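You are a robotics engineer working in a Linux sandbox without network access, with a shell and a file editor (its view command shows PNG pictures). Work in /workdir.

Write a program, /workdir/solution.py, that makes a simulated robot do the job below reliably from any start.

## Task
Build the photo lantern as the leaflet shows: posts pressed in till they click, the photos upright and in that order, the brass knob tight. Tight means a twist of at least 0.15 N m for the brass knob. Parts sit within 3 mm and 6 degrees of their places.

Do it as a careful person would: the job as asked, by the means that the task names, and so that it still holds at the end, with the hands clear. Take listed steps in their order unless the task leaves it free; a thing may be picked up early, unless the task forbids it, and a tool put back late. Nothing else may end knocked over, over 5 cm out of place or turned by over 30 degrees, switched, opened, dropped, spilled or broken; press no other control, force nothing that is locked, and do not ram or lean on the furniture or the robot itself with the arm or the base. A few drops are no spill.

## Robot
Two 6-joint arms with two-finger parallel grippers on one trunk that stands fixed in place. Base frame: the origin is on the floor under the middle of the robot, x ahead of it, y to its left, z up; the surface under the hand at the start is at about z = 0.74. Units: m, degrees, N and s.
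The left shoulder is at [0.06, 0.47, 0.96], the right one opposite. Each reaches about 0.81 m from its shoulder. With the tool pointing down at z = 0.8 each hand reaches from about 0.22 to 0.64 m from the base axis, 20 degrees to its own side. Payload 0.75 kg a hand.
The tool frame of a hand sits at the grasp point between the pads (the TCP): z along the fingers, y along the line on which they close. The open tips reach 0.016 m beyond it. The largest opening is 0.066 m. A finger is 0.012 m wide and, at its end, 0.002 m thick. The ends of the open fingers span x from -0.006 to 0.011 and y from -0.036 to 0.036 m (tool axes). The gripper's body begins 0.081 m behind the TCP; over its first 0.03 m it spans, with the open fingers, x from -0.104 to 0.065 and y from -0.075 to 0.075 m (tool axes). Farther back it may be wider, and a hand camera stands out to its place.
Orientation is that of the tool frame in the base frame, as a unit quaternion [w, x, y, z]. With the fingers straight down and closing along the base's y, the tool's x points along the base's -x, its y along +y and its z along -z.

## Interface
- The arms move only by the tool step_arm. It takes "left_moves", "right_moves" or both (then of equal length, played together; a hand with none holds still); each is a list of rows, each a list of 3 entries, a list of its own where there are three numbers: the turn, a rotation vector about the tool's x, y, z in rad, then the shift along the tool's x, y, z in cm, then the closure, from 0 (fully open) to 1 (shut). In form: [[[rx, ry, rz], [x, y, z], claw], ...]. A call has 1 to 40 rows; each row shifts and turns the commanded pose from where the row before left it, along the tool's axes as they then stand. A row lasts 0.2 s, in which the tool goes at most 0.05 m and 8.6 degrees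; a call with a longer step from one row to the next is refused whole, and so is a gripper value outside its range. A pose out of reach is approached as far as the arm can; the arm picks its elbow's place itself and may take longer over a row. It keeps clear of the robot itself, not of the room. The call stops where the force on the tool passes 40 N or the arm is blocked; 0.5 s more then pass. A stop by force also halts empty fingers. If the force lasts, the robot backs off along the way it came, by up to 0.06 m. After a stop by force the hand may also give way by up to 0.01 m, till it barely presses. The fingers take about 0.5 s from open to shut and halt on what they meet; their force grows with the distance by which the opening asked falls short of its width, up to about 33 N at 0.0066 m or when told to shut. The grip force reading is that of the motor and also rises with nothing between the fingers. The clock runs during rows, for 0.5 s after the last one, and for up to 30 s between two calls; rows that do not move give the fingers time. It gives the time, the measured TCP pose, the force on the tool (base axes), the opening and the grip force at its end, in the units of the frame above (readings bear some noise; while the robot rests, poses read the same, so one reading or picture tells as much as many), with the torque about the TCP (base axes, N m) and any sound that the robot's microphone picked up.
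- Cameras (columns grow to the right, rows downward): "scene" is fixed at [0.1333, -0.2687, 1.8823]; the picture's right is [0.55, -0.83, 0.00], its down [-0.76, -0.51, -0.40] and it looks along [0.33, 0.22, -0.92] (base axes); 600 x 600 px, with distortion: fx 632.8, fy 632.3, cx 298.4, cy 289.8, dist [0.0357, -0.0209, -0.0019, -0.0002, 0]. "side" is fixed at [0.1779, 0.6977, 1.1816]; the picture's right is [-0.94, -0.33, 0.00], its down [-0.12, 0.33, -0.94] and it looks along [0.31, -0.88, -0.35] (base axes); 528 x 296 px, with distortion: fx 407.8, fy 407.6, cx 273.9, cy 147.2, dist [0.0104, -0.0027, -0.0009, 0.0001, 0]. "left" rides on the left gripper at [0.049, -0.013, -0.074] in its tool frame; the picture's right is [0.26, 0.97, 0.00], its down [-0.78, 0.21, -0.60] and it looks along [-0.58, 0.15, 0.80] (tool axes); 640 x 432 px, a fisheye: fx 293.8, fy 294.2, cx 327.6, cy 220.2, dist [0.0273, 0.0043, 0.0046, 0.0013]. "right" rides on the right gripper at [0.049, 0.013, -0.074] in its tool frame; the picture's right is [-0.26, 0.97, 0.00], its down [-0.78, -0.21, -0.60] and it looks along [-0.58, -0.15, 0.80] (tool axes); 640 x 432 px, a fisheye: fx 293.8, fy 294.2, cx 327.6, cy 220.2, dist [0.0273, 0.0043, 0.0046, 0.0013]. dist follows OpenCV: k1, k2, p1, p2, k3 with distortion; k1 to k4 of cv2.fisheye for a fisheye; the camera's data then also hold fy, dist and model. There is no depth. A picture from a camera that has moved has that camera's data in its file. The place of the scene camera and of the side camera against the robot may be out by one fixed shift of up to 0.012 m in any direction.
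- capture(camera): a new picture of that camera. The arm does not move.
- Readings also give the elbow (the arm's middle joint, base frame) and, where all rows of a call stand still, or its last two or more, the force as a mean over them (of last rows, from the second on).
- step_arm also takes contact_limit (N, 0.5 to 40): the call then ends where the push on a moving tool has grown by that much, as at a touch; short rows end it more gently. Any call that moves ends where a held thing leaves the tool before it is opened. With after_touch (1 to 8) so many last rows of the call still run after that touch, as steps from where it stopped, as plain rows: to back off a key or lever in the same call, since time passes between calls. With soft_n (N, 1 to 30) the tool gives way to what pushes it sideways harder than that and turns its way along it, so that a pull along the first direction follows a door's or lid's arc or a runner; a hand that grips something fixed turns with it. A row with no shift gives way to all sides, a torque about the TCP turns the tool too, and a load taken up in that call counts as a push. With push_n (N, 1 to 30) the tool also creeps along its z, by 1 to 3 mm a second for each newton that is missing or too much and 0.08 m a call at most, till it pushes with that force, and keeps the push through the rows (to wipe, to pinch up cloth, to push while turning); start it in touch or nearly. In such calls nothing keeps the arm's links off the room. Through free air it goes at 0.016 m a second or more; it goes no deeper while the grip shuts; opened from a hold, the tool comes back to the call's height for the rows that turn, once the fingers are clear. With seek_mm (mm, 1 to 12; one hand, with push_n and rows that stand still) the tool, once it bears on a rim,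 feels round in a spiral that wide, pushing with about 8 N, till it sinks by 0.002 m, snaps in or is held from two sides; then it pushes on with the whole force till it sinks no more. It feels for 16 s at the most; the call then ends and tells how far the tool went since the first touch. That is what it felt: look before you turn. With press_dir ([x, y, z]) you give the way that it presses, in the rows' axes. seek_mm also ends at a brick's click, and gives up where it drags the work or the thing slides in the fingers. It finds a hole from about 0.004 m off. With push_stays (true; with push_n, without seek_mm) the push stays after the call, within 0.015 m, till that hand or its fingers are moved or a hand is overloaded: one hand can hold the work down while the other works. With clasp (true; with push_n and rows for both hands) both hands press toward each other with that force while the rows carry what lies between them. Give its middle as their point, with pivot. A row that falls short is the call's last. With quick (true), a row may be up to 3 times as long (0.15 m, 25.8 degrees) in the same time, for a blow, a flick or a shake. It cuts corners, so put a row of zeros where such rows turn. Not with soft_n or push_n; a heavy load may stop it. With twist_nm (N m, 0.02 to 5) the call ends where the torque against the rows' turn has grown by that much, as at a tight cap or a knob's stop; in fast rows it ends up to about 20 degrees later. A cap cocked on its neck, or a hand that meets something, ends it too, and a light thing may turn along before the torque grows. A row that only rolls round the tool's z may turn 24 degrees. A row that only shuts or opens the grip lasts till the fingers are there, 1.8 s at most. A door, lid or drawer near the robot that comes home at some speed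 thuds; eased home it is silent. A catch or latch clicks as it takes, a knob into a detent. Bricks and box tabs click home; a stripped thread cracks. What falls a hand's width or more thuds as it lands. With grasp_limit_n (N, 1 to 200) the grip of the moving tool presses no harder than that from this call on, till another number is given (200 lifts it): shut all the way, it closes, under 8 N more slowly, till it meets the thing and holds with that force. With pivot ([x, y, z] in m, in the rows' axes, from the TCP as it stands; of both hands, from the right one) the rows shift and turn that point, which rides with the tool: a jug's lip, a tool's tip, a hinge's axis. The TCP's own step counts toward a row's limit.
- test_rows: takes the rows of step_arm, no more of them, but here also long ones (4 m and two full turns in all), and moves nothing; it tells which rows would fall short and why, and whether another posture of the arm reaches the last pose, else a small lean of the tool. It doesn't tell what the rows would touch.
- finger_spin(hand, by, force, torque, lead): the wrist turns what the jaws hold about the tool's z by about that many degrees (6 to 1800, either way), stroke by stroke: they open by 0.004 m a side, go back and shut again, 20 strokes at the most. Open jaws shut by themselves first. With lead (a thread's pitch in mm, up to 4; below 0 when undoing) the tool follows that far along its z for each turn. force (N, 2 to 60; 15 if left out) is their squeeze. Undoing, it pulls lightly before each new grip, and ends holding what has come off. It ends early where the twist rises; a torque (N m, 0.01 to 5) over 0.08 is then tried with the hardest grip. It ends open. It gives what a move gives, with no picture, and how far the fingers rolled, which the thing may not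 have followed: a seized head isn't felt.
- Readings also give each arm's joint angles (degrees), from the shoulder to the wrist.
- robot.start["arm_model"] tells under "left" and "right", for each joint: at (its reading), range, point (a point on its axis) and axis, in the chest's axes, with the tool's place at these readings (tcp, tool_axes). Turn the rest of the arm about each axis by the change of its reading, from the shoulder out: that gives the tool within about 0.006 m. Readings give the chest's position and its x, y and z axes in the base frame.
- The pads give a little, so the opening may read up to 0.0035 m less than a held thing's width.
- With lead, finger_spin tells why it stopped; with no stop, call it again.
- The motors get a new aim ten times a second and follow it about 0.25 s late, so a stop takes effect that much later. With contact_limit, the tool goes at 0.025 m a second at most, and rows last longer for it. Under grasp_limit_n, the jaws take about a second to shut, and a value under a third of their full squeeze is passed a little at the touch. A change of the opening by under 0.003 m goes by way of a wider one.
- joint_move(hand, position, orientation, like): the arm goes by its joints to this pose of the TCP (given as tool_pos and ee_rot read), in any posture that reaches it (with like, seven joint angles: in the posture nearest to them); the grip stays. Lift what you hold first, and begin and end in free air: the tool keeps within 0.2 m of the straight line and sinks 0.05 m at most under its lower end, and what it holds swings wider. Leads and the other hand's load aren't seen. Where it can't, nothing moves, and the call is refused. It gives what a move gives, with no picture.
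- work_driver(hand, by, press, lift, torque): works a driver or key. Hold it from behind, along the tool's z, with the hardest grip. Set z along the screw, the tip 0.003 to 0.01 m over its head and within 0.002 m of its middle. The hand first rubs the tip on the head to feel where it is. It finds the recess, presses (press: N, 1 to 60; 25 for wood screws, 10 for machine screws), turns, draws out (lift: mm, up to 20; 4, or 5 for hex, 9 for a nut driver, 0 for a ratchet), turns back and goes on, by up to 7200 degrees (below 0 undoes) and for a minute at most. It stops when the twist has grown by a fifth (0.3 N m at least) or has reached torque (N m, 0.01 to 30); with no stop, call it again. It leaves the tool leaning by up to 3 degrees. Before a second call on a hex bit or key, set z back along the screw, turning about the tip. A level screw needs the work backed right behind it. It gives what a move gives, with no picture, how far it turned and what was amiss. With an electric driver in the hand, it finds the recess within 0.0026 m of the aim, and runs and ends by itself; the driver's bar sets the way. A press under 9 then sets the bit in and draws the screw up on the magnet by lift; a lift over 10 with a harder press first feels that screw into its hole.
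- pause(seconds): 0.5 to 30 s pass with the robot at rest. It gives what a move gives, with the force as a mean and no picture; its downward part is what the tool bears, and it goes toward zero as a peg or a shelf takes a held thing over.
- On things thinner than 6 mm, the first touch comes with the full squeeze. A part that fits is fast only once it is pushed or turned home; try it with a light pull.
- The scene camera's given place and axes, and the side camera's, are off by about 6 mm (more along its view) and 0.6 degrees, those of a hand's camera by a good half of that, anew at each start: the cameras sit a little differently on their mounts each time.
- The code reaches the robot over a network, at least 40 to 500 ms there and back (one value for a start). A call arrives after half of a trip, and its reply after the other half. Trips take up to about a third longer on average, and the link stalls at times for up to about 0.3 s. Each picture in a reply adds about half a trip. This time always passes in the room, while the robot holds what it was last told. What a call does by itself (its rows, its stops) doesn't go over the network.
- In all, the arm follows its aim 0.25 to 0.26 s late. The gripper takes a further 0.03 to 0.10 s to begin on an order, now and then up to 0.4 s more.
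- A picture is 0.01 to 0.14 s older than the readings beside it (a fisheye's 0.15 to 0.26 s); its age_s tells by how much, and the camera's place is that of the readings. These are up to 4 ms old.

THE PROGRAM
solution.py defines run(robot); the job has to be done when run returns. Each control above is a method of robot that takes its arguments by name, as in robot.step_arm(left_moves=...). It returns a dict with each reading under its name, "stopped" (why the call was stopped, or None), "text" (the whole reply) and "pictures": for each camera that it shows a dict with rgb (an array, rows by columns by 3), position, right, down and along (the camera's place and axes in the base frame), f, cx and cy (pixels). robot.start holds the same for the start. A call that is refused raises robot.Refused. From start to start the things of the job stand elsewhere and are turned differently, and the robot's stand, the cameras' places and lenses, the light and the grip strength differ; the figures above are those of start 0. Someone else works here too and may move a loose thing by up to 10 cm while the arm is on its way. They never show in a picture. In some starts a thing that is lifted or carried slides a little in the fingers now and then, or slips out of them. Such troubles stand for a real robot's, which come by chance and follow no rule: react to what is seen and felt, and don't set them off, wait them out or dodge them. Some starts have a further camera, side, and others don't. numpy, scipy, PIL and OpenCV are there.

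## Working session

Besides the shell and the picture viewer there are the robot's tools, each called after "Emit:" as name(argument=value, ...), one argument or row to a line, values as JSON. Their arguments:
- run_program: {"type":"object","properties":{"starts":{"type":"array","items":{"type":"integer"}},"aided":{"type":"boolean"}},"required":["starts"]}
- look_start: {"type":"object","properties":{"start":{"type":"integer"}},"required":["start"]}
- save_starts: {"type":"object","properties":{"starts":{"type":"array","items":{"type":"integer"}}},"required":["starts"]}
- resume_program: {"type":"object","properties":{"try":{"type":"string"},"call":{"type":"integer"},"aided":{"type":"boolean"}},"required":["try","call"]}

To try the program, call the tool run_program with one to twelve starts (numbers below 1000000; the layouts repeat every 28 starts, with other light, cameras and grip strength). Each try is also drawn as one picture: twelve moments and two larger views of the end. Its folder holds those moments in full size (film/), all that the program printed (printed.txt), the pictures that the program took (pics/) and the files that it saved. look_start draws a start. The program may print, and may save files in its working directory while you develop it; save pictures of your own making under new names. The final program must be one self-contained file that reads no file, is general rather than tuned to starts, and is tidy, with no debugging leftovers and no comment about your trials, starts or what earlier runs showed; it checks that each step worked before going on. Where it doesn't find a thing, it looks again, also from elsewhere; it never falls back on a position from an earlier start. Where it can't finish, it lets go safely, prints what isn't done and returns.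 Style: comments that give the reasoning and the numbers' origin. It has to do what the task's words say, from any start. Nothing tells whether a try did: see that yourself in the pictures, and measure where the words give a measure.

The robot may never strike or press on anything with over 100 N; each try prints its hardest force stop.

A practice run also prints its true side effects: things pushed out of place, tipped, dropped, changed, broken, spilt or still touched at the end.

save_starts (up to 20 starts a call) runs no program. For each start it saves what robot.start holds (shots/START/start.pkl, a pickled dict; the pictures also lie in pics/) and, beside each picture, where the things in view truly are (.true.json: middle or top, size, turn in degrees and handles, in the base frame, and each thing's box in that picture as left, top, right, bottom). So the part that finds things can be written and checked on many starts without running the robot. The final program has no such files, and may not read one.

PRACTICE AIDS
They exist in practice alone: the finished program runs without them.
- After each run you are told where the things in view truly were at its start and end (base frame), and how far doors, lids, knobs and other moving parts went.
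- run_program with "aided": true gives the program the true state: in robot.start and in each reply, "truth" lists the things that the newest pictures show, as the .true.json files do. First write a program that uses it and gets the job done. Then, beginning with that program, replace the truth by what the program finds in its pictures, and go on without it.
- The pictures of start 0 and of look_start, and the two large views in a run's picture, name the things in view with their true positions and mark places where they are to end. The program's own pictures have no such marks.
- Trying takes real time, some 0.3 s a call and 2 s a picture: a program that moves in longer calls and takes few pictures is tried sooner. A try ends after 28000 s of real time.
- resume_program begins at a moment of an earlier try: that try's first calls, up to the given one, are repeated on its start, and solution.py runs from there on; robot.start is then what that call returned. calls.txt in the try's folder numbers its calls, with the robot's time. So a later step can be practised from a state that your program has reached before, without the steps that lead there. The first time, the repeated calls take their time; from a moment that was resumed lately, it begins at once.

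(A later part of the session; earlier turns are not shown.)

```bash
cd /workdir && cat src/40_vision.py src/45_finder.py
```

```text
# ---------------------------------------------------------------------------
# Fitting shapes to the edges in a picture
# ---------------------------------------------------------------------------

PIXEL_SHIFT = -0.5  # the given centre counts from a pixel's corner, OpenCV from its middle
GAMMA = 1.5       # pixel values to this power are about proportional to light
BINS = 12         # directions that edges are sorted into for the coarse search
SPACING = 4.0     # px between the points at which an edge is measured
EDGE_NOISE = 1.5  # px; several times the scatter of one point, as neighbours err together


def contrast(change):
    """The size of a change of red, green and blue. Hue counts more, as shadows have none."""
    return np.sqrt(change.mean(-1) ** 2 + 3 * change.var(-1))


def camera_pose(picture):
    axes = np.c_[picture["right"], picture["down"], picture["along"]]
    return pose(picture["position"], Rotation.from_matrix(axes).as_matrix())


class View:
    """One picture. The camera sits at anchor @ mount; fits move the anchor."""

    def __init__(self, picture, anchor, mount=np.eye(4)):
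        self.rgb = np.asarray(picture["rgb"])
        self.fisheye = picture.get("model") == "fisheye"
        self.focal = np.array([picture["f"], picture.get("fy", picture["f"])])
        self.centre = np.array([picture["cx"], picture["cy"]]) + PIXEL_SHIFT
        self.dist = np.r_[picture.get("dist", []), np.zeros(5)]
        self.anchor, self.mount = anchor, mount
        self.riders = []  # things that hide the view and move with it, in the anchor's frame
        self.image = cv2.GaussianBlur(self.rgb.astype(np.float32), (0, 0), 0.7)
        self.light = cv2.GaussianBlur((self.rgb.astype(np.float32) / 255) ** GAMMA, (0, 0), 0.7)
        self._maps = {}

    @property
    def camera(self):
        return self.anchor @ self.mount

    def project(self, points):
        x, y, z = np.moveaxis(carry(inverse(self.camera), points), -1, 0)
        k = self.dist
        if self.fisheye:
            r = np.hypot(x, y) + 1e-12
            angle = np.minimum(np.arctan2(r, z), 1.6)
            s = angle ** 2
            scale = angle * (1 + s * (k[0] + s * (k[1] + s * (k[2] + s * k[3])))) / r
            u, v = x * scale, y * scale
        else:
            x, y = np.clip(x / np.maximum(z, 1e-3), -1.2, 1.2), np.clip(y / np.maximum(z, 1e-3), -1.2, 1.2)
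            s = x * x + y * y
            scale = 1 + s * (k[0] + s * (k[1] + s * k[4]))
            u = x * scale + 2 * k[2] * x * y + k[3] * (s + 2 * x * x)
            v = y * scale + k[2] * (s + 2 * y * y) + 2 * k[3] * x * y
        return np.stack([u, v], -1) * self.focal + self.centre

    def inside(self, pixels, border=4):
        size = np.array(self.rgb.shape[1::-1])
        ok = ((pixels > border) & (pixels < size - 1 - border)).all(-1)
        if self.fisheye:  # the lens draws a disc of 1.14 focal lengths
            ok &= norm(pixels - self.centre) < 1.14 * self.focal[0] - 2 * border
        return ok

    def sample(self, image, pixels):
        pixels = pixels.astype(np.float32)
        return cv2.remap(image, pixels[..., 0], pixels[..., 1], cv2.INTER_LINEAR, borderMode=cv2.BORDER_REPLICATE)

    def with_riders(self, things):
        return [*things, *(rider.at(self.anchor @ rider.pose) for rider in self.riders)]

    def hidden(self, points, things):
        eye = self.camera[:3, 3]
        rays = (points - eye) / norm(points - eye)[:, None]
        out = np.zeros(len(points), bool)
        for thing in self.with_riders(things):
            back = inverse(thing.pose)
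            for solid in thing.shape.solids:
                to = carry(thing.pose, solid.middle) - eye
                near = np.flatnonzero(~out & (to @ to - (rays @ to) ** 2 < (solid.radius + 3 * abs(thing.margin)) ** 2))
                if len(near):
                    out[near] = solid.hides(carry(back, eye), carry(back, points[near]), thing.margin)
        return out

    def covered(self, things):
        """Which pixels the things and the riders cover."""
        mask = np.zeros(self.rgb.shape[:2], np.uint8)
        for thing in self.with_riders(things):
            for solid in thing.shape.solids:
                points = carry(thing.pose, solid.skin)
                points = points[carry(inverse(self.camera), points)[:, 2] > 0]
                if len(points) > 2:
                    cv2.fillConvexPoly(mask, cv2.convexHull(self.project(points).round().astype(np.int32)), 1)
        return mask > 0

    def marks(self, things, others=(), spacing=SPACING):
        """Points on the edges that the things show, evenly spaced in the picture."""
        eye = self.camera[:3, 3]
        rows = []
        for number, thing in enumerate(things):
            own = thing.shape.seen_from(carry(inverse(thing.pose), eye))
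            rows.append(np.c_[carry(thing.pose, own[:, :3]), own[:, 3:6] @ thing.pose[:3, :3].T,
                              own[:, 6:8], own[:, 8] + 10000 * number, np.full(len(own), number)])
        rows = np.concatenate(rows)
        rows = rows[self.inside(self.project(rows[:, :3]))]
        rows = rows[~self.hidden(rows[:, :3], [*things, *others])]
        pixels = self.project(rows[:, :3])
        along = self.project(rows[:, :3] + 1e-5 * rows[:, 3:6]) - pixels
        length = norm(along) * rows[:, 6] / 1e-5
        across = along[:, ::-1] * (1, -1) / (norm(along)[:, None] + 1e-12)
        keep = np.flatnonzero(np.diff(np.floor(np.cumsum(np.r_[0, length]) / spacing)))
        weight = np.ones(len(keep))
        if len(rows) > 12 and len(keep):
            # Two edges that run side by side within the blur can't be told apart.
            distance, other = cKDTree(pixels).query(pixels[keep], 12)
            parallel = abs(np.einsum("ij,ikj->ik", across[keep], across[other])) > 0.8
            weight[((distance < 2.6) & parallel & (rows[other, 8] != rows[keep, 8:9])).any(1)] = 0.2
        return Marks(rows[keep, :3], pixels[keep], across[keep], rows[keep, 7].astype(int),
                     rows[keep, 9].astype(int), weight)

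    def motion(self, marks, origin):
        """How the marks' pixels move with a change of pose about origin: n x 2 x 6."""
        shift = np.stack([self.project(marks.points + 1e-5 * axis) - marks.pixels for axis in np.eye(3)], -1) / 1e-5
        return np.concatenate([shift, np.cross((marks.points - origin)[:, None], shift)], -1)

    def peaks(self, marks, reach):
        """Where edges cross each mark's normal (px) and how clear each is (0 to 1)."""
        steps = np.arange(-reach - 4, reach + 5.0)
        middle = marks.pixels[:, None] + steps[:, None] * marks.across[:, None]
        along = (marks.across[:, ::-1] * (1, -1))[:, None]
        light = np.mean([self.sample(self.light, middle + t * along) for t in (-2, -1, 0, 1, 2)], 0)
        profile = 255 * light ** (1 / GAMMA)
        # The lens blurs light, not pixel values, so an edge lies where the light changes fastest.
        response, slope = contrast(light[:, 4:-2] - light[:, 2:-4]), (profile[:, 4:-2] - profile[:, 2:-4]) / 2
        size = contrast(slope)
        clear = size ** 2 / (size ** 2 + 3.0 * size + 2.0 ** 2)
        clear[(marks.kind == HOLE)[:, None] & (slope.mean(-1) > 0)] = 0
        lines = marks.kind == LINE
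        grey = profile[lines].mean(-1)
        before, after = grey[:, 3:-3] - grey[:, :-6], grey[:, 3:-3] - grey[:, 6:]
        height = np.maximum(np.minimum(before, after), 0)
        response[lines], clear[lines] = before + after, height ** 2 / (height ** 2 + 3.5 ** 2)
        a, b, c = response[:, :-2], response[:, 1:-1], response[:, 2:]
        top = (b > a) & (b >= c)
        fine = np.where(top, (a - c) / np.minimum(2 * (a - 2 * b + c), -1e-6), 0)
        return steps[4:-4] + fine, np.where(top, clear[:, 1:-1], 0)

    def edge_maps(self, blur):
        """For each direction, how near a step (first BINS maps) or a pale line (the others) is."""
        if not self._maps:
            self._maps[0] = self._thin_edges()
        if blur not in self._maps:
            near = [cv2.GaussianBlur(m, (0, 0), blur) * (2.5 * blur) for m in self._maps[0]]
            self._maps[blur] = np.minimum(near, 1).astype(np.float16)
        return self._maps[blur]

    def _thin_edges(self):
        dx, dy = (cv2.Sobel(self.image, -1, *order, scale=1 / 8) for order in ((1, 0), (0, 1)))
        grey = self.image.mean(-1)
        grid = np.stack(np.meshgrid(np.arange(grey.shape[1]), np.arange(grey.shape[0])), -1).astype(np.float32)
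        u, v = np.meshgrid(np.arange(-7, 8), np.arange(-7, 8))
        steps, lines, thin_steps, thin_lines = [], [], [], []
        for angle in np.arange(BINS) * np.pi / BINS:
            c, s = np.float32(np.cos(angle)), np.float32(np.sin(angle))

            def smear(image, length):
                kernel = np.exp(-(u * c + v * s) ** 2 / 0.5 - (v * c - u * s) ** 2 / (2 * length ** 2))
                return cv2.filter2D(image, -1, (kernel / kernel.sum()).astype(np.float32))

            def beside(image, distance):
                return np.maximum(*(self.sample(image, grid + np.array([c, s]) * d) for d in (distance, -distance)))

            step = contrast(smear(dx * c + dy * s, 1.5))
            long = smear(grey, 3.5)
            line = np.maximum(long - beside(long, 3), 0)
            steps.append(step)
            lines.append(line)
            thin_steps.append((step >= beside(step, 1)) * step ** 2 / (step ** 2 + 3.0 * step + 3.0 ** 2))
            thin_lines.append((line >= beside(line, 1)) * line ** 2 / (line ** 2 + 3.0 ** 2))
        # An edge counts only in the directions that lie within about 20 degrees of its own.
        return np.concatenate([np.array(thin_steps) * (np.array(steps) > 0.9 * np.max(steps, 0)),
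                               np.array(thin_lines) * (np.array(lines) > 0.6 * np.max(lines, 0))])

    def edge_score(self, marks, pixels, blur):
        """How near the marks come to edges of their direction, for each set of pixels that they might have."""
        maps = self.edge_maps(blur)
        layer = np.round(np.arctan2(marks.across[:, 1], marks.across[:, 0]) * BINS / np.pi).astype(int) % BINS
        u, v = (np.clip(pixels[..., i] + 0.5, 0, maps.shape[2 - i] - 1).astype(int) for i in (0, 1))
        return maps[layer + BINS * (marks.kind == LINE), v, u].astype(np.float32) @ marks.weight / (marks.weight.sum() + 1)

    def search(self, marks, origin, cov, count=6, budget=12000):
        """The changes of pose, within cov, that best lay the marks on edges."""
        if len(marks.points) < 8:
            return [np.zeros(6)]
        marks = marks.thinned(300)
        root = np.linalg.cholesky(cov + 1e-14 * np.eye(6))
        motion = self.motion(marks, origin)
        # Try the directions that move the picture most, in steps of equally many pixels.
        _, size, ways = np.linalg.svd((motion @ root).reshape(-1, 6) / np.sqrt(len(motion)), full_matrices=False)
        step = 3.0
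        while np.prod(2 * np.floor(3 * size / step) + 1) > 2 * budget:
            step *= 1.1
        ranges = [np.arange(-n, n + 1) * step / (s + 1e-9) for s, n in zip(size, np.floor(3 * size / step))]
        sigmas = np.stack(np.meshgrid(*ranges), -1).reshape(-1, 6)
        sigmas = sigmas[norm(sigmas) < 3.3]
        changes = sigmas @ ways @ root.T
        score = [self.edge_score(marks, marks.pixels + np.tensordot(some, motion, (1, 2)), 2 if step < 5 else 3)
                 for some in np.array_split(changes, len(changes) // 2000 + 1)]
        score = np.concatenate(score) * (1 - 0.01 * norm(sigmas) ** 2)
        best = []
        while len(best) < count and score.max() > 0:
            top = score.argmax()
            best.append(changes[top])
            score[norm((sigmas - sigmas[top]) * size) < 1.8 * step] = 0
        return best or [np.zeros(6)]

    def fit(self, things, priors, others=(), reaches=(8, 3)):
        """Moves the things in priors (or this view, if it is a key) until the edges match.

        priors maps each to its expected pose and that pose's covariance. Returns
        a Fit: the covariances afterwards and how well each thing's edges were met.
        """
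        keys = list(priors)
        stiffness = np.zeros((6 * len(keys),) * 2)
        for i, key in enumerate(keys):
            stiffness[6 * i:6 * i + 6, 6 * i:6 * i + 6] = np.linalg.inv(priors[key][1] + 1e-12 * np.eye(6))
        total, met, marks = stiffness, np.zeros(0), None
        for reach in reaches:
            marks = self.marks(things, others)
            met = np.zeros(len(marks.points))
            if len(marks.points) < 4:
                break
            places, clear = self.peaks(marks, reach)
            now = [key.anchor if key is self else key.pose for key in keys]
            strayed = np.concatenate([gap(at, priors[key][0]) for key, at in zip(keys, now)])
            columns = []
            for key, at in zip(keys, now):
                moved = np.array([-1 if key is self else key in (thing, thing.carrier) for thing in things])[marks.owner]
                columns.append(np.einsum("i,ij,ijk->ik", moved, marks.across, self.motion(marks, at[:3, 3])))
            jacobian = np.concatenate(columns, 1)
            change = np.zeros(len(strayed))
            # Each mark is drawn to the edges near it, in a window that narrows step by step.
            for window in np.r_[np.geomspace(0.6 * reach, 0.8, 10), 0.8, 0.8]:
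                pull = clear * np.exp(-0.5 * ((places - (jacobian @ change)[:, None]) / window) ** 2)
                met = pull.sum(1)
                aim = (pull * places).sum(1) / (met + 1e-9)
                weight = marks.weight * met / (met + 0.3) / (EDGE_NOISE * max(1, window / 1.5)) ** 2
                total = jacobian.T @ (weight[:, None] * jacobian) + stiffness
                change = np.linalg.solve(total, jacobian.T @ (weight * aim) - stiffness @ strayed)
            for i, (key, at) in enumerate(zip(keys, now)):
                setattr(key, "anchor" if key is self else "pose", nudged(at, change[6 * i:6 * i + 6]))
        cov = np.linalg.inv(total)
        return Fit({key: cov[6 * i:6 * i + 6, 6 * i:6 * i + 6] for i, key in enumerate(keys)},
                   {thing: marks.weight[marks.owner == i].sum() for i, thing in enumerate(things)},
                   {thing: (marks.weight * met)[marks.owner == i].sum() for i, thing in enumerate(things)})

    def find_self(self, things, cov, others=()):
        """Fits this view to things whose poses are known, from the most promising beginnings."""
        expected, tries = self.anchor, []
        for change in self.search(self.marks(things, others), expected[:3, 3], cov, budget=30000):
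            self.anchor = nudged(expected, -change)
            tries.append((self.fit(things, {self: (expected, cov)}, others), self.anchor))
        fit, self.anchor = max(tries, key=lambda found: found[0].share())
        return fit

    def find_thing(self, things, cov, others=(), count=6):
        """Fits the first thing, which lies within cov of its pose and carries the rest, to this view."""
        thing = things[0]
        expected, tries = thing.pose, []
        for change in [np.zeros(6)] + self.search(self.marks(things, others), expected[:3, 3], cov, count):
            thing.pose = nudged(expected, change)
            tries.append((self.fit(things, {thing: (expected, cov)}, others, (6, 4, 3)), thing.pose))
        fit, thing.pose = max(tries, key=lambda found: found[0].share())
        return fit


class Marks:
    def __init__(self, points, pixels, across, kind, owner, weight):
        self.points, self.pixels, self.across = points, pixels, across
        self.kind, self.owner, self.weight = kind, owner, weight

    def thinned(self, most):
        which = np.linspace(0, len(self.points) - 1, min(len(self.points), most)).astype(int)
        return Marks(*(value[which] for value in vars(self).values()))


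class Fit:
    def __init__(self, cov, shown, met):
        self.cov, self.shown, self.met = cov, shown, met

    def share(self, *things):
        """How much of the things' edges (of all, if none is named) lies on edges of the picture."""
        things = things or self.shown
        return sum(self.met[t] for t in things) / (sum(self.shown[t] for t in things) + 4)


# ---------------------------------------------------------------------------
# Finding things anywhere in a picture: colour proposes places, edges decide
# ---------------------------------------------------------------------------

def tones(rgb):
    """Lightness, red against blue and green against both. Being logarithms, a colour cast only shifts them."""
    return np.log(rgb + 8) @ np.array([[1 / 3, 1, -0.5], [1 / 3, 0, 1], [1 / 3, -1, -0.5]], np.float32)


def table_grid(step, z):
    """Points over all the table that the arms can reach, rows along x."""
    x, y = np.meshgrid(np.arange(0.1, 0.9, step), np.arange(-0.8, 0.8, step), indexing="ij")
    return np.stack([x, y, np.full_like(x, z)], -1)


def find_board(view, board, riders, blinds):
    """The board is a bluish oblong on warm wood. What stands on it tells which way round it lies."""
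    step = 5 * MM
    grid = table_grid(step, BOARD_Z)
    pixels = view.project(grid)
    light, warmth, _ = np.moveaxis(tones(view.sample(view.image, pixels)), -1, 0)
    seen = view.inside(pixels) & (light > np.percentile(light, 75) - 0.9)  # the robot and the floor are darker
    cool, warm = np.percentile(warmth[seen], (5, 70))
    bluish = (np.clip((cool + warm - 2 * warmth) / (warm - cool + 1e-6), -1, 1) * seen).astype(np.float32)
    reach = np.arange(-85, 86) * step
    offsets = np.stack(np.meshgrid(reach, reach, 0, indexing="ij"), -1)[:, :, 0]
    guesses = []
    for yaw in np.arange(-90, 90, 3) * DEG:
        beyond = (abs(offsets @ turn(yaw * Z))[..., :2] - np.array(BOARD_HALF) * MM).max(-1)
        kernel = (beyond < 0) * np.where(beyond > -0.03, 1, 0.3) - ((beyond > 0) & (beyond < 0.03))
        score = cv2.filter2D(bluish, -1, kernel.astype(np.float32), borderType=cv2.BORDER_CONSTANT)
        guesses.append((score.max(), yaw, *grid.reshape(-1, 3)[score.argmax()]))
    _, yaw, *place = max(guesses)
    tries = []
    for way in (0, np.pi):
        board.pose = upright(*place, yaw + way)
        fit = view.find_thing([board, *riders], spread((8, 8, 12), (0.5, 0.5, 1.5)), blinds)
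        tries.append((fit.share(), board.pose))
    share, found = max(tries, key=lambda found: found[0])
    # The board lies level on the table: whatever else was seen is the camera's error.
    board.pose = upright(*found[:2, 3], BOARD_Z, yaw_of(found))
    view.anchor = board.pose @ inverse(found) @ view.anchor
    return share


def tones_against_board(view, board, others):
    """The picture's tones less the board's, which takes out the light's and the camera's colour."""
    points = carry(board.pose, np.random.default_rng(0).uniform(-1, 1, (1500, 3)) * (*BOARD_HALF, 0) * MM)
    points = points[view.inside(view.project(points))]
    points = points[~view.hidden(points, others)]
    picture = tones(view.image)
    if len(points) < 10:
        return None
    return picture - np.median(view.sample(picture, view.project(points)[None])[0], 0)


def find_leaflet(view, leaflet, board, others):
    """It stands about 0.3 m behind the board's middle line, anywhere along it."""
    tries = []
    for along in np.arange(-0.3, 0.31, 0.06):
        leaflet.pose = board.pose @ pose((0.3, along, TABLE_Z - BOARD_Z))
        fit = view.find_thing([leaflet], spread((12, 15, 1), (0.2, 0.2, 3)), others, 2)
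        tries.append((fit.share(), leaflet.pose))
    share, leaflet.pose = max(tries, key=lambda found: found[0])
    return share


def beyond_board(board, points):
    """The level vectors from the nearest point of the board to these points."""
    own = carry(inverse(board.pose), points) * (1, 1, 0)
    half = np.array([*BOARD_HALF, 0]) * MM
    return (own - np.clip(own, -half, half)) @ board.pose[:3, :3].T


def laid(shape, at, board):
    """That pose let down on the board or on the table, or tilted across the board's edge."""
    skin = shape.skin @ at[:3, :3].T
    low = skin[:, 2].min()
    out = beyond_board(board, at[:3, 3])
    if norm(out) == 0:
        return pose((*at[:2, 3], BOARD_Z - low), at[:3, :3])
    foot = skin[skin[:, 2] < low + MM] @ out / norm(out)
    if norm(out) + foot.min() > 0:
        return pose((*at[:2, 3], TABLE_Z - low), at[:3, :3])
    slope = (BOARD_Z - TABLE_Z) / (norm(out) + foot.max())
    axes = turn(np.cross(Z, out) / norm(out) * np.arctan(slope)) @ at[:3, :3]
    return pose((*at[:2, 3], BOARD_Z - low - slope * norm(out)), axes)


def find_part(view, part, board, others, near=None, radius=np.inf):
    """Looks for the part on and beside the board. Returns a score, the pose and its covariance."""
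    best = 0.0, None, None
    colours = tones_against_board(view, board, others)
    if colours is None:
        return best
    covered = view.covered([board, *others])
    likeness = np.exp(-0.5 * (((colours - part.tone[0]) / part.tone[1]) ** 2).mean(-1))
    likeness = np.where(covered, np.minimum(likeness, 0.3), likeness).astype(np.float32)

    def colour_score(points):
        pixels = view.project(points)
        flat = pixels.reshape(-1, 2).astype(int).clip(0, np.array(likeness.shape[::-1]) - 1)
        return (likeness[flat[:, 1], flat[:, 0]].reshape(pixels.shape[:-1]) * view.inside(pixels)).mean(-1)

    # Cells of 10 mm are sifted by colour, and those that pass are searched for edges in steps of 2.5 mm.
    cells = table_grid(10 * MM, BOARD_Z).reshape(-1, 3)
    out = norm(beyond_board(board, cells))
    cells[out > 0, 2] = TABLE_Z
    cells = cells[(out < 0.22) & (near is None or norm((cells - near)[:, :2]) < radius)]
    cells = cells[view.inside(view.project(cells))]
    fine = np.array(list(itertools.product((-3.75, -1.25, 1.25, 3.75), repeat=2))) @ (X, Y) * MM
    guesses = []
    for axes in part.lies():
        rise = -(part.shape.skin @ axes[2]).min() * Z
        colour = colour_score(cells[:, None] + rise + part.shape.core @ axes.T)
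        passed = np.flatnonzero(colour > max(0.2, 0.6 * colour.max(initial=0)))
        tiles = np.floor(cells[passed, :2] / 0.06) @ (1, 1000)
        for tile in np.unique(tiles):
            chosen = passed[tiles == tile]
            middle = cells[chosen].mean(0) + rise
            marks = view.marks([part.at(pose(middle, axes))], spacing=2).thinned(60)
            places = (cells[chosen, None] + rise + fine).reshape(-1, 3)
            pixels = view.project(marks.points + (places - middle)[:, None])
            score = view.edge_score(marks, pixels, 2) * np.repeat(colour[chosen], len(fine)) ** 0.5
            guesses.append((score.max(), pose(places[score.argmax()], axes)))
    for _, at in sorted(guesses, key=lambda guess: -guess[0])[:10]:
        stand_in = part.at(at)
        for _ in range(2):
            stand_in.pose = laid(part.shape, pose(stand_in.pose[:3, 3], at[:3, :3]), board)
            level = abs(stand_in.pose[2, :3] - at[2, :3]).max() < 0.01
            cov = spread((4, 4, 0.1), (0.1, 0.1, 5)) if level else spread((4, 4, 1), (2, 2, 5))
            fit = view.fit([stand_in], {stand_in: (stand_in.pose, cov)}, [board, *others], (6, 3))
        score = fit.share() * colour_score(carry(stand_in.pose, part.shape.core)) ** 0.5
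        if score > best[0] and not any(stand_in.overlaps(other) for other in (board, *others)):
            best = score, stand_in.pose, fit.cov[stand_in]
    return best
```

```bash
cd /workdir && cat src/50_arm.py src/60_bench.py src/80_steps.py
```

```text
# ---------------------------------------------------------------------------
# One arm: its kinematics, its joints' friction, and how far it truly is from its readings
# ---------------------------------------------------------------------------

# Links (m) and the upper arm's bend, from robot.start["arm_model"].
UPPER_ARM, FOREARM, HAND, BEND = 0.3059, 0.300, 0.1997, 11.23 * DEG
STRETCH = 0.598  # shoulder to wrist at most; the last 8 mm cost the elbow its last 18 degrees
# The joints' ranges less a margin. The wrist stays bent, so that its two rolls never line up.
LOWEST = np.array([-120, -85, 20, -150, 10, -168]) * DEG
HIGHEST = np.array([120, 66, 165, 150, 120, 168]) * DEG
# A joint moves only once its command leads it by the sag plus or minus its friction
# (measured by sweeping each joint to and fro).
SAG = np.array([0, -1.33, -0.4, 0, -0.15, 0]) * DEG
FRICTION = np.array([0.13, 1.0, 0.5, 0.2, 0.27, 0.2]) * DEG
SCATTER = np.array([0.1, 0.15, 0.2, 0.2, 0.2, 0.2]) * DEG  # of where a joint lands, from move to move
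OPEN = 0.066
LOCAL = slice(-6, None)  # the error terms that hold only near the present posture


class Trouble(Exception):
    """A step didn't go as planned."""


class Arm:
    def __init__(self, robot, side):
        self.robot, self.side = robot, side
        start = robot.start
        self.shoulder = np.add(start["chest position"], start["arm_model"][side]["point"][1])
        self.signs = np.array([-1, 1, 1, -1, 1, -1] if side == "left" else [1] * 6)
        self.claw = 0.0
        self.load = self.grip = None  # the thing in the fingers and its pose in the tool's frame
        self.friction = FRICTION
        count = self.error_terms(HIGHEST).shape[1]
        self.errors, self.doubt = np.zeros(count), np.eye(count)
        self.read(start)
        self.aim = self.q + SAG  # the joint angles of the commanded pose, as far as they are known
        self.looked_from = self.q
        self.mount = inverse(self.reading) @ camera_pose(start["pictures"][side])

    # -- Kinematics

    def chain(self, q):
        """The poses of upper arm, forearm and tool, and the tool's Jacobian."""
        waist = turn(q[0] * Z)
        upper = pose(self.shoulder, waist @ turn((q[1] + BEND) * Y))
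        fore = pose(carry(upper, UPPER_ARM * Z), waist @ turn((q[1] + q[2]) * Y))
        wrist, rolled = carry(fore, FOREARM * Z), fore[:3, :3] @ turn(q[3] * Z)
        axes = rolled @ turn(q[4] * Y) @ turn(q[5] * Z)
        tool = pose(wrist + HAND * axes[:, 2], axes)
        about = np.array([Z, waist[:, 1], waist[:, 1], fore[:3, 2], rolled[:, 1], axes[:, 2]])
        levers = tool[:3, 3] - np.array([self.shoulder, self.shoulder, fore[:3, 3], wrist, wrist, wrist])
        return upper, fore, tool, np.c_[np.cross(about, levers), about].T

    def joints_for(self, reading):
        """The joint angles for a pose as read (stretched at most to STRETCH), and the stretch it asks."""
        to = carry(reading, -HAND * Z) - self.shoulder
        length = np.clip(norm(to), 0.1, STRETCH)
        elbow = np.arccos((length ** 2 - UPPER_ARM ** 2 - FOREARM ** 2) / (2 * UPPER_ARM * FOREARM))
        shoulder = np.arccos(to[2] / norm(to)) - np.arctan2(FOREARM * np.sin(elbow), UPPER_ARM + FOREARM * np.cos(elbow))
        waist = np.arctan2(to[1], to[0])
        rest = (turn(waist * Z) @ turn((shoulder + elbow) * Y)).T @ reading[:3, :3]
        return np.array([waist, shoulder - BEND, elbow + BEND, np.arctan2(rest[1, 2], rest[0, 2]),
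                         tilt_of(rest), np.arctan2(rest[2, 1], -rest[2, 0])]), norm(to)

    def error_terms(self, q):
        """How each unknown error, at its usual size, takes the true tool away from the read one."""
        _, _, tool, jacobian = self.chain(q)
        zeros = jacobian * np.array([0.7, 0.7, 0.7, 2.5, 2.5, 2.5]) * DEG    # the joints' zero marks
        bending = -jacobian[:, 1:5] * jacobian[2, 1:5] * 2 * DEG             # links that give under their weight
        hand = both(tool[:3, :3]) @ spread(5, 1) ** 0.5                      # the hand on its flange
        stand = np.c_[np.eye(6)[:, :3] * (8 * MM, 8 * MM, 2 * MM),           # the shoulder against the board
                      np.r_[np.cross(Z, tool[:3, 3] - 0.45 * X), Z] * 0.7 * DEG]
        return np.c_[zeros, bending, hand, stand, spread(0.7, 0.15) ** 0.5]

    def tool_at(self, q):
        return nudged(self.chain(q)[2], self.error_terms(q) @ self.errors)

    def solve(self, tool, rounds=3):
        """The joint angles that truly put the tool at that pose, and the stretch it asks."""
        q, stretch = self.joints_for(tool)
        for _ in range(rounds):
            q, stretch = self.joints_for(nudged(tool, -self.error_terms(q) @ self.errors))
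        return q, stretch

    def strain(self, tool):
        """How awkward a pose is: about 1 near a limit, infinite beyond."""
        if self.joints_for(tool)[1] > STRETCH + 0.03:
            return np.inf
        q, stretch = self.solve(tool, 1)
        spare = np.minimum(q - LOWEST, HIGHEST - q)[[1, 3, 4, 5]].min()
        if stretch > STRETCH - 2 * MM or spare < 3 * DEG:
            return np.inf
        return (max(0, stretch - STRETCH + 0.03) / 0.03) ** 2 + max(0, 1 - spare / (20 * DEG)) ** 2 \
            + 0.04 * (q[3] ** 2 + q[5] ** 2)

    def hand(self, tool, width, margin=-0.3 * MM):
        """The two fingers and the palm."""
        fingers = [Thing("finger", FINGERS[s], tool @ pose(s * width / 2 * Y), margin=margin) for s in FINGERS]
        return fingers + [Thing("palm", PALM, tool, margin=margin)]

    def links(self, q):
        return [Thing("link", LINK, at) for at in self.chain(q)[:2]]

    def body(self, margin=0.0):
        return self.hand(self.tool, self.width, margin) + self.links(self.q)

    # -- What the readings and the camera tell

    def read(self, reply):
        def value(name):
            return np.array(reply[f"{self.side}_{name}"])

        self.width, self.force = float(value("width")), value("contact_force")
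        self.reading = pose(value("tool_pos"), Rotation.from_quat(np.roll(value("ee_rot"), -1)).as_matrix())
        # The joints read to 0.1 degrees, which is 1 mm at the hand; the pose fills in the rest.
        q = value("joint angles")[[0, 1, 3, 4, 5, 6]] * self.signs * DEG
        _, _, tool, jacobian = self.chain(q)
        weighted = jacobian.T @ np.linalg.inv(spread(0.04, 0.04))
        self.q = q + np.linalg.solve(weighted @ jacobian + np.eye(6) / (0.1 * DEG) ** 2, weighted @ gap(self.reading, tool))
        self.follow()

    def follow(self):
        self.tool = self.tool_at(self.q)
        if self.load:
            now = self.tool @ self.grip
            self.load.cov = turned_cov(self.load.cov, now[:3, :3] @ self.load.pose[:3, :3].T)
            self.load.pose = now

    def snap(self):
        """A view from the hand's camera, and the covariance of the tool's pose in it."""
        self.call("pause", seconds=0.5)  # a picture is up to 0.26 s old
        picture = self.robot.capture(camera=self.side)["pictures"][self.side]
        fading = np.ones(len(self.errors))
        fading[LOCAL] = 0.9 * np.exp(-norm(self.q - self.looked_from) / (25 * DEG))
        self.errors = self.errors * fading
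        self.doubt = self.doubt * np.outer(fading, fading) + np.diag(1 - fading ** 2)
        self.looked_from = self.q
        self.follow()
        return View(picture, self.tool, self.mount), self.tool_cov()

    def tool_cov(self):
        terms = self.error_terms(self.q)
        return terms @ self.doubt @ terms.T

    def learn(self, tool, cov):
        """A Kalman update of the errors, from the tool's pose and covariance after a fit."""
        before = self.tool_cov()
        gain = self.doubt @ self.error_terms(self.q).T @ np.linalg.inv(before)
        as_read = self.chain(self.q)[2]
        self.errors = self.errors + gain @ (gap(tool, as_read) - gap(self.tool, as_read))
        self.doubt = self.doubt + gain @ (cov - before) @ gain.T
        self.follow()

    def find_camera(self, picture):
        """The camera sits a few millimetres off its stated place: the fingers' edges tell where."""
        view = View(picture, np.eye(4), self.mount)
        fit = view.find_self(self.hand(np.eye(4), self.width)[:2], spread(3.4, 0.25))
        self.mount = view.camera
        return fit.share()

    # -- Moving

    def call(self, name, **arguments):
        reply = getattr(self.robot, name)(**arguments)
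        self.read(reply)
        return reply

    def play(self, path, rest=0, free=True, **options):
        """Goes through joint angles, with each joint's command led past its friction.

        In free air, a joint that ends off its goal shows that its lead was misjudged.
        In touch (free is False) it is being held back, and nothing is learnt from it.
        """
        rows, goal, sense = [], self.q, np.zeros(6)
        now = self.chain(self.aim)[2]
        for q in path:
            moves = abs(q - goal) > 0.02 * DEG
            sense, goal = np.where(moves, np.sign(q - goal), sense), np.where(moves, q, goal)
            self.aim = goal + SAG + sense * self.friction
            before, now = now, self.chain(self.aim)[2]
            rows += rows_for(inverse(before) @ now, self.claw)
        rows += rows_for(np.eye(4), self.claw) * rest
        for first in range(0, len(rows), 40):
            reply = self.call("step_arm", **{self.side + "_moves": rows[first:first + 40]}, **options)
            if reply["stopped"] or "out of reach" in reply["text"]:
                self.aim = self.q + SAG
                raise Trouble(reply["stopped"] or "out of reach")
        if free and len(path):
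            # A miss within the scatter of a single move is mostly chance, so only a part of it counts.
            miss = goal - self.q
            chance = np.clip(miss, -2 * SCATTER, 2 * SCATTER)
            self.aim = self.aim - miss + 0.6 * chance
            self.friction = np.clip(self.friction + 0.08 * sense * chance, FRICTION / 2, FRICTION * 2)
        return reply

    def glide(self, tool, step=8 * MM, **options):
        """Along a straight line, easing in and out."""
        change = gap(tool, self.tool)
        shares = eased(max(norm(change[:3]), 0.15 * norm(change[3:])) / step)
        return self.play([self.solve(nudged(self.tool, share * change))[0] for share in shares], **options)

    def settle(self, tool, point=np.zeros(3), sideways=0.6 * MM, height=1.5 * MM, angle=0.8 * DEG, tries=8):
        """Small steps, till the point (in the tool's frame) is where that pose of the tool puts it.

        Each joint that moves adds its scatter, so those that are nearly right are left alone.
        """
        for _ in range(tries):
            miss = gap(tool @ pose(point), self.tool @ pose(point))
            if norm(miss[:2]) < sideways and abs(miss[2]) < height and norm(miss[3:]) < angle:
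                return True
            step = self.solve(shifted(tool, -Z * miss[2] * (abs(miss[2]) < 0.7 * height)))[0] - self.q
            self.play([self.q + np.clip(step, -3 * DEG, 3 * DEG)])
        return False

    def set_width(self, width, **options):
        self.claw = float(np.clip(1 - width / OPEN, 0, 1))
        return self.play([], rest=2, **options)


def rows_for(step, claw):
    """Rows for step_arm that make this step, each within a row's limits of 0.05 m and 8.6 degrees."""
    about = turn_vector(step[:3, :3])
    count = int(max(norm(step[:3, 3]) / 0.048, norm(about) / (8.3 * DEG))) + 1
    return [[(about / count).tolist(), (turn(-about * i / count) @ step[:3, 3] * 100 / count).tolist(), claw]
            for i in range(count)]


def eased(steps):
    """Shares of a way that is so many full steps long, with shorter steps at both ends."""
    count = int(np.ceil(steps + min(steps, 2)))
    speed = np.minimum(np.minimum(np.arange(count), np.arange(count)[::-1]) + 1, 3)
    return np.cumsum(speed) / speed.sum() if count else np.ones(1)


# ---------------------------------------------------------------------------
# The bench: where everything is, and free ways between things
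# ---------------------------------------------------------------------------

ROOM = 25 * MM  # kept free round a travelling hand; the soft arm strays about half as far


class Bench(Kit):
    def __init__(self, robot):
        super().__init__()
        self.robot = robot
        self.arms = self.right, self.left = Arm(robot, "right"), Arm(robot, "left")
        for arm in self.arms:
            arm.find_camera(robot.start["pictures"][arm.side])

    def other(self, arm):
        return self.left if arm is self.right else self.right

    def resting(self):
        return [part for part in self.parts if not part.lost and part not in (self.left.load, self.right.load)]

    def look(self, arm):
        """Takes a picture with this hand, and brings the hand's pose and the parts' up to date."""
        view, cov = arm.snap()
        other = self.other(arm)
        view.riders = arm.hand(np.eye(4), arm.width, 1.2 * MM)[:2]
        if arm.load:
            view.riders.append(arm.load.at(arm.grip, 2 * MM))
        blinds = other.body(3 * MM) + ([other.load.at(other.load.pose, 2 * MM)] if other.load else [])
        parts = self.resting()
        things = [self.board, *parts]
        if np.trace(cov[:3, :3]) > (2.5 * MM) ** 2:
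            view.find_self(things, cov, blinds)
        loose = [part for part in parts if not part.carrier]
        priors = {view: (arm.tool, cov), **{part: (part.pose, part.cov + part.stir) for part in loose}}
        fit = view.fit(things, priors, blinds, (8, 4, 3))
        arm.learn(view.anchor, fit.cov[view])
        for part in loose:
            if fit.shown[part] > 8:
                part.cov = fit.cov[part]
        view.riders = view.riders[:2]
        for holder in self.arms:
            if holder.load:
                load = holder.load
                found = view.find_thing([load], load.cov + spread(0.3, 0.15), things + other.body(1.5 * MM))
                load.cov, holder.grip = found.cov[load], inverse(holder.tool) @ load.pose
                fit.shown[load], fit.met[load] = found.shown[load], found.met[load]
        return view, fit

    def room(self, arm, tool, width, without=(), enough=ROOM, q=None):
        """The least distance from the hand at this pose, or from what it holds, to anything else."""
        movers = arm.hand(tool, width) + ([arm.load.at(tool @ arm.grip)] if arm.load not in (None, *without) else [])
        obstacles = [thing for thing in (self.board, self.leaflet, *self.resting()) if thing not in without]
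        least = enough
        if q is not None:
            other = self.other(arm)
            movers.append(arm.links(q)[1])
            obstacles += other.body() + ([other.load] if other.load else [])
            least = min(least, *(carry(m.pose, m.shape.skin)[:, 2].min() - BOARD_Z for m in movers))
        for mover, obstacle in itertools.product(movers, obstacles):
            least = mover.distance(obstacle, least) if least > 0 else least
        return least

    def travel(self, arm, tool, width=None):
        """Takes the hand to a pose, as high over the table as it must."""
        wide = arm.width if width is None else max(arm.width, width)
        ends = [arm.tool, tool]
        rooms = [self.room(arm, end, w, q=arm.solve(end)[0]) for end, w in zip(ends, (wide, wide))]
        best = -np.inf, None
        for rise, back in ((None, 0), (0, 0), (0.04, 0), (0.08, 0), (0.04, 0.08), (0.13, 0), (0.08, 0.16), (0.2, 0.05)):
            stations = [arm.q]
            for end in ends if rise is not None else ():
                inward = (arm.shoulder - end[:3, 3]) * (1, 1, 0)
                lift = max(ends[0][2, 3], ends[1][2, 3]) + rise - end[2, 3]
                stations.append(np.clip(arm.solve(shifted(end, lift * Z + back * inward / norm(inward)))[0], LOWEST, HIGHEST))
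            path = self.through(arm, stations + [arm.solve(tool)[0]])
            spare = 0.0
            for q in path:
                at = arm.tool_at(q)
                wanted = min(ROOM, *(r - 2 * MM + 0.15 * norm(at[:3, 3] - end[:3, 3]) for r, end in zip(rooms, ends)))
                spare = min(spare, self.room(arm, at, wide, enough=max(wanted, MM), q=q) - wanted)
                if spare < best[0]:
                    break
            if spare > best[0]:
                best = spare, path
            if spare >= 0:
                break
        note("travel", arm.side, rise, back, round(best[0], 4), len(best[1]), np.round(rooms, 3))
        if width is not None:
            arm.claw = 1 - width / OPEN
        arm.play(best[1], rest=1)

    @staticmethod
    def through(arm, stations):
        """Rows' joint angles through the stations: 30 mm or 7 degrees a row."""
        fine = np.concatenate([np.linspace(a, b, 8) for a, b in zip(stations, stations[1:])])
        tools = [arm.chain(q)[2] for q in fine]
        steps = np.array([gap(a, b) for a, b in zip(tools[1:], tools)])
        way = np.cumsum(np.r_[0, np.maximum(norm(steps[:, :3]) / 0.03, norm(steps[:, 3:]) / (7 * DEG))])
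        return np.array([np.interp(eased(way[-1]) * way[-1], way, joint) for joint in fine.T]).T

    def park(self, arm):
        aside = pose(arm.shoulder * (1, 0.85, 1) + (0.24, 0, 0.07), DOWN)
        if norm(gap(aside, arm.tool)[:3]) > 0.05:
            self.travel(arm, aside)

    def effort(self, arm, part, tool, lifts, width):
        """How awkward it is to have the hand at a part, also so much higher, and to come and go along the fingers."""
        poses = [tool, tool @ pose(-APPROACH * Z)] + [shifted(tool, lift * Z) for lift in lifts]
        strain = max(arm.strain(at) for at in poses[::-1])
        if strain == np.inf:
            return strain
        room = min(self.room(arm, at, width, (part,), 15 * MM) for at in poses)
        return strain + 2 * (1 - room / (15 * MM)) ** 2 if room > 2 * MM else np.inf

    def choose(self, part, place=None, lifts=(), holds=None, arms=None):
        """The best arm, hold and ways round to take the part up and, if given, to bring it to a place."""
        best = np.inf, None
        for arm, hold in itertools.product(arms or self.arms, holds or part.holds):
            cost, poses = hold.cost, []
            ends = [(part.pose, (LIFT,), opening(part))] + [(place, lifts, part.width + 8 * MM)] * (place is not None)
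            for at, higher, width in ends:
                if cost < best[0]:
                    efforts = [self.effort(arm, part, at @ way @ hold.tool, higher, width) for way in part.turns]
                    cost += min(efforts)
                    poses.append(at @ part.turns[np.argmin(efforts)])
            if cost < best[0]:
                best = cost, (arm, hold, *poses)
        return best


APPROACH = 50 * MM
LIFT = 28 * MM


def opening(part):
    return min(OPEN, part.width + 22 * MM)


class Builder(Bench):
    def take(self, part, arm, hold):
        self.travel(arm, part.pose @ hold.tool @ pose(-APPROACH * Z), opening(part))
        self.look(arm)
        arm.settle(part.pose @ hold.tool @ pose(-APPROACH * Z), TIP, 2 * MM, 5 * MM, 2 * DEG, 2)
        arm.glide(shifted(part.pose @ hold.tool, 3 * MM * Z))
        self.look(arm)
        arm.settle(part.pose @ hold.tool, TIP, 0.8 * MM, 1 * MM)
        arm.set_width(0)
        note("width", arm.width)
        arm.load, arm.grip = part, inverse(arm.tool) @ part.pose
        part.cov = spread(1, 1.5)

    def release(self, arm):
        part = arm.load
        arm.play([arm.q], free=False)
        arm.load = None
        arm.set_width(part.width + 8 * MM)
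        arm.glide(arm.tool @ pose(-APPROACH * Z))

    def sink(self, arm, seat, to, step, lag):
        """Lowers the held part to a height over its seat, unless it stays behind by lag. Returns the height reached."""
        asked = height = arm.load.pose[2, 3] - seat[2, 3]
        while height > to and height - asked < lag:
            asked = min(asked, height) - np.clip(height - to, 3 * MM, step)
            reply = arm.glide(shifted(seat, asked * Z) @ inverse(arm.grip), 6 * MM, free=False)
            height = arm.load.pose[2, 3] - seat[2, 3]
            state("sink %.1f" % (asked / MM), arm, seat, reply)
            if "snap" in reply["text"]:
                break
        return height

    def insert(self, arm, way, entry, lift):
        part = arm.load
        def seat():
            return self.base.pose @ way
        def tool(height):
            return shifted(seat(), height * Z) @ inverse(arm.grip)
        def foot():
            return carry(arm.grip, part.shape.box[0][2] * Z)
        self.travel(arm, tool(lift))
        self.look(arm)
        arm.settle(tool(lift), foot(), 2 * MM, 5 * MM, 2 * DEG, 3)
        for attempt in range(12):
            arm.glide(tool(entry + 4 * MM), 5 * MM)
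            self.look(arm)
            ok = arm.settle(tool(entry + 2 * MM), foot(), 0.5 * MM, 1 * MM, 0.6 * DEG)
            state("settled %s" % ok, arm, seat())
            if self.sink(arm, seat(), entry - 3 * MM, 4 * MM, 4 * MM) < entry - 2 * MM:
                break
        else:
            note("not in")
            if part is not self.knob:
                raise Trouble("it doesn't go in")
        note("ENTERED", part.name, attempt)
        self.sink(arm, seat(), -5 * MM, 15 * MM, 12 * MM if part in self.posts else 5 * MM)

    def install(self, part, place, entry, lift, raise_by=LIFT, holds=None):
        entry, lift = entry * MM, lift * MM
        cost, choice = self.choose(part, self.base.pose @ place, (lift,), holds)
        if not choice:
            raise Trouble("no hold for " + part.name)
        arm, hold, part.pose, at = choice
        way = inverse(self.base.pose) @ at
        note("PART", part.name, round(cost, 2), arm.side, hold.pitch, self.robot.n)
        self.park(self.other(arm))
        self.take(part, arm, hold)
        arm.glide(shifted(arm.tool, raise_by * part.pose[:3, 2]), 5 * MM)
        self.look(arm)
        self.insert(arm, way, entry, lift)
        if part is self.knob:
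            for _ in range(4):
                reply = arm.call("finger_spin", hand=arm.side, by=1080, force=25, torque=0.25, lead=1.0)
                note(reply["text"])
                arm.aim = arm.q + SAG
                if "tight" in reply["text"] or "twist" in reply["text"]:
                    break
        self.release(arm)
        part.cov = spread(1, 1)
        self.look(arm)
        g = gap(part.pose, self.base.pose @ way)
        note("RELEASED", g[:3] / MM, g[3:] / DEG)
        part.carrier, part.own, part.seat = self.base, way, way

    def slide_base(self, target):
        cost, (arm, hold, self.base.pose, at) = self.choose(self.base, target)
        note("base", cost, arm.side, hold.pitch)
        self.take(self.base, arm, hold)
        arm.glide(at @ inverse(arm.grip), 5 * MM, rest=1, free=False)
        self.base.cov = spread((3, 3, 0.2), (0.2, 0.2, 3))
        self.look(arm)
        self.release(arm)
        self.base.pose = upright(*self.base.pose[:2, 3], BOARD_Z, yaw_of(self.base.pose))
        self.base.cov = spread((1, 1, 0.05), (0.05, 0.05, 1))
        self.look(arm)
        note(gap(self.base.pose, at))

    def build(self):
        self.survey()
        for arm in self.arms:
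            self.park(arm)
        for arm in self.arms:
            self.look(arm)
        self.slide_base(upright(max(0.365, self.board.pose[0, 3] - 0.105), -0.02, BOARD_Z, 0))
        corners = sorted(square(CORNER, BASE_TOP), key=lambda c: -norm(carry(self.base.pose, np.array(c) * MM) - self.right.shoulder))
        for post, corner in zip(self.posts, corners):
            self.install(post, pose(np.array(corner) * MM), TENON, TENON + 15)
        self.install(self.votive, pose(RECESS_FLOOR * MM * Z), 5, 125)
        for i, photo in enumerate(self.photos):
            self.install(photo, upright(0, 0, 0, i * 90 * DEG) @ pose(np.array([CORNER, 0, BASE_TOP]) * MM), POST_TOP, PEG_TOP + 12)
        level = BASE_TOP + POST_TOP
        self.install(self.deck, pose(level * MM * Z), 9, 25)
        self.install(self.roof, pose((level + 10) * MM * Z), 33, 65)
        self.install(self.cowl, pose((level + 44) * MM * Z), 18, 32)
        self.install(self.knob, pose((level + 56) * MM * Z), 6, 20, holds=[Hold((-3, 0, 4), 0)])
        for arm in self.arms:
            self.park(arm)


def run(robot):
    Builder(robot).build()
```

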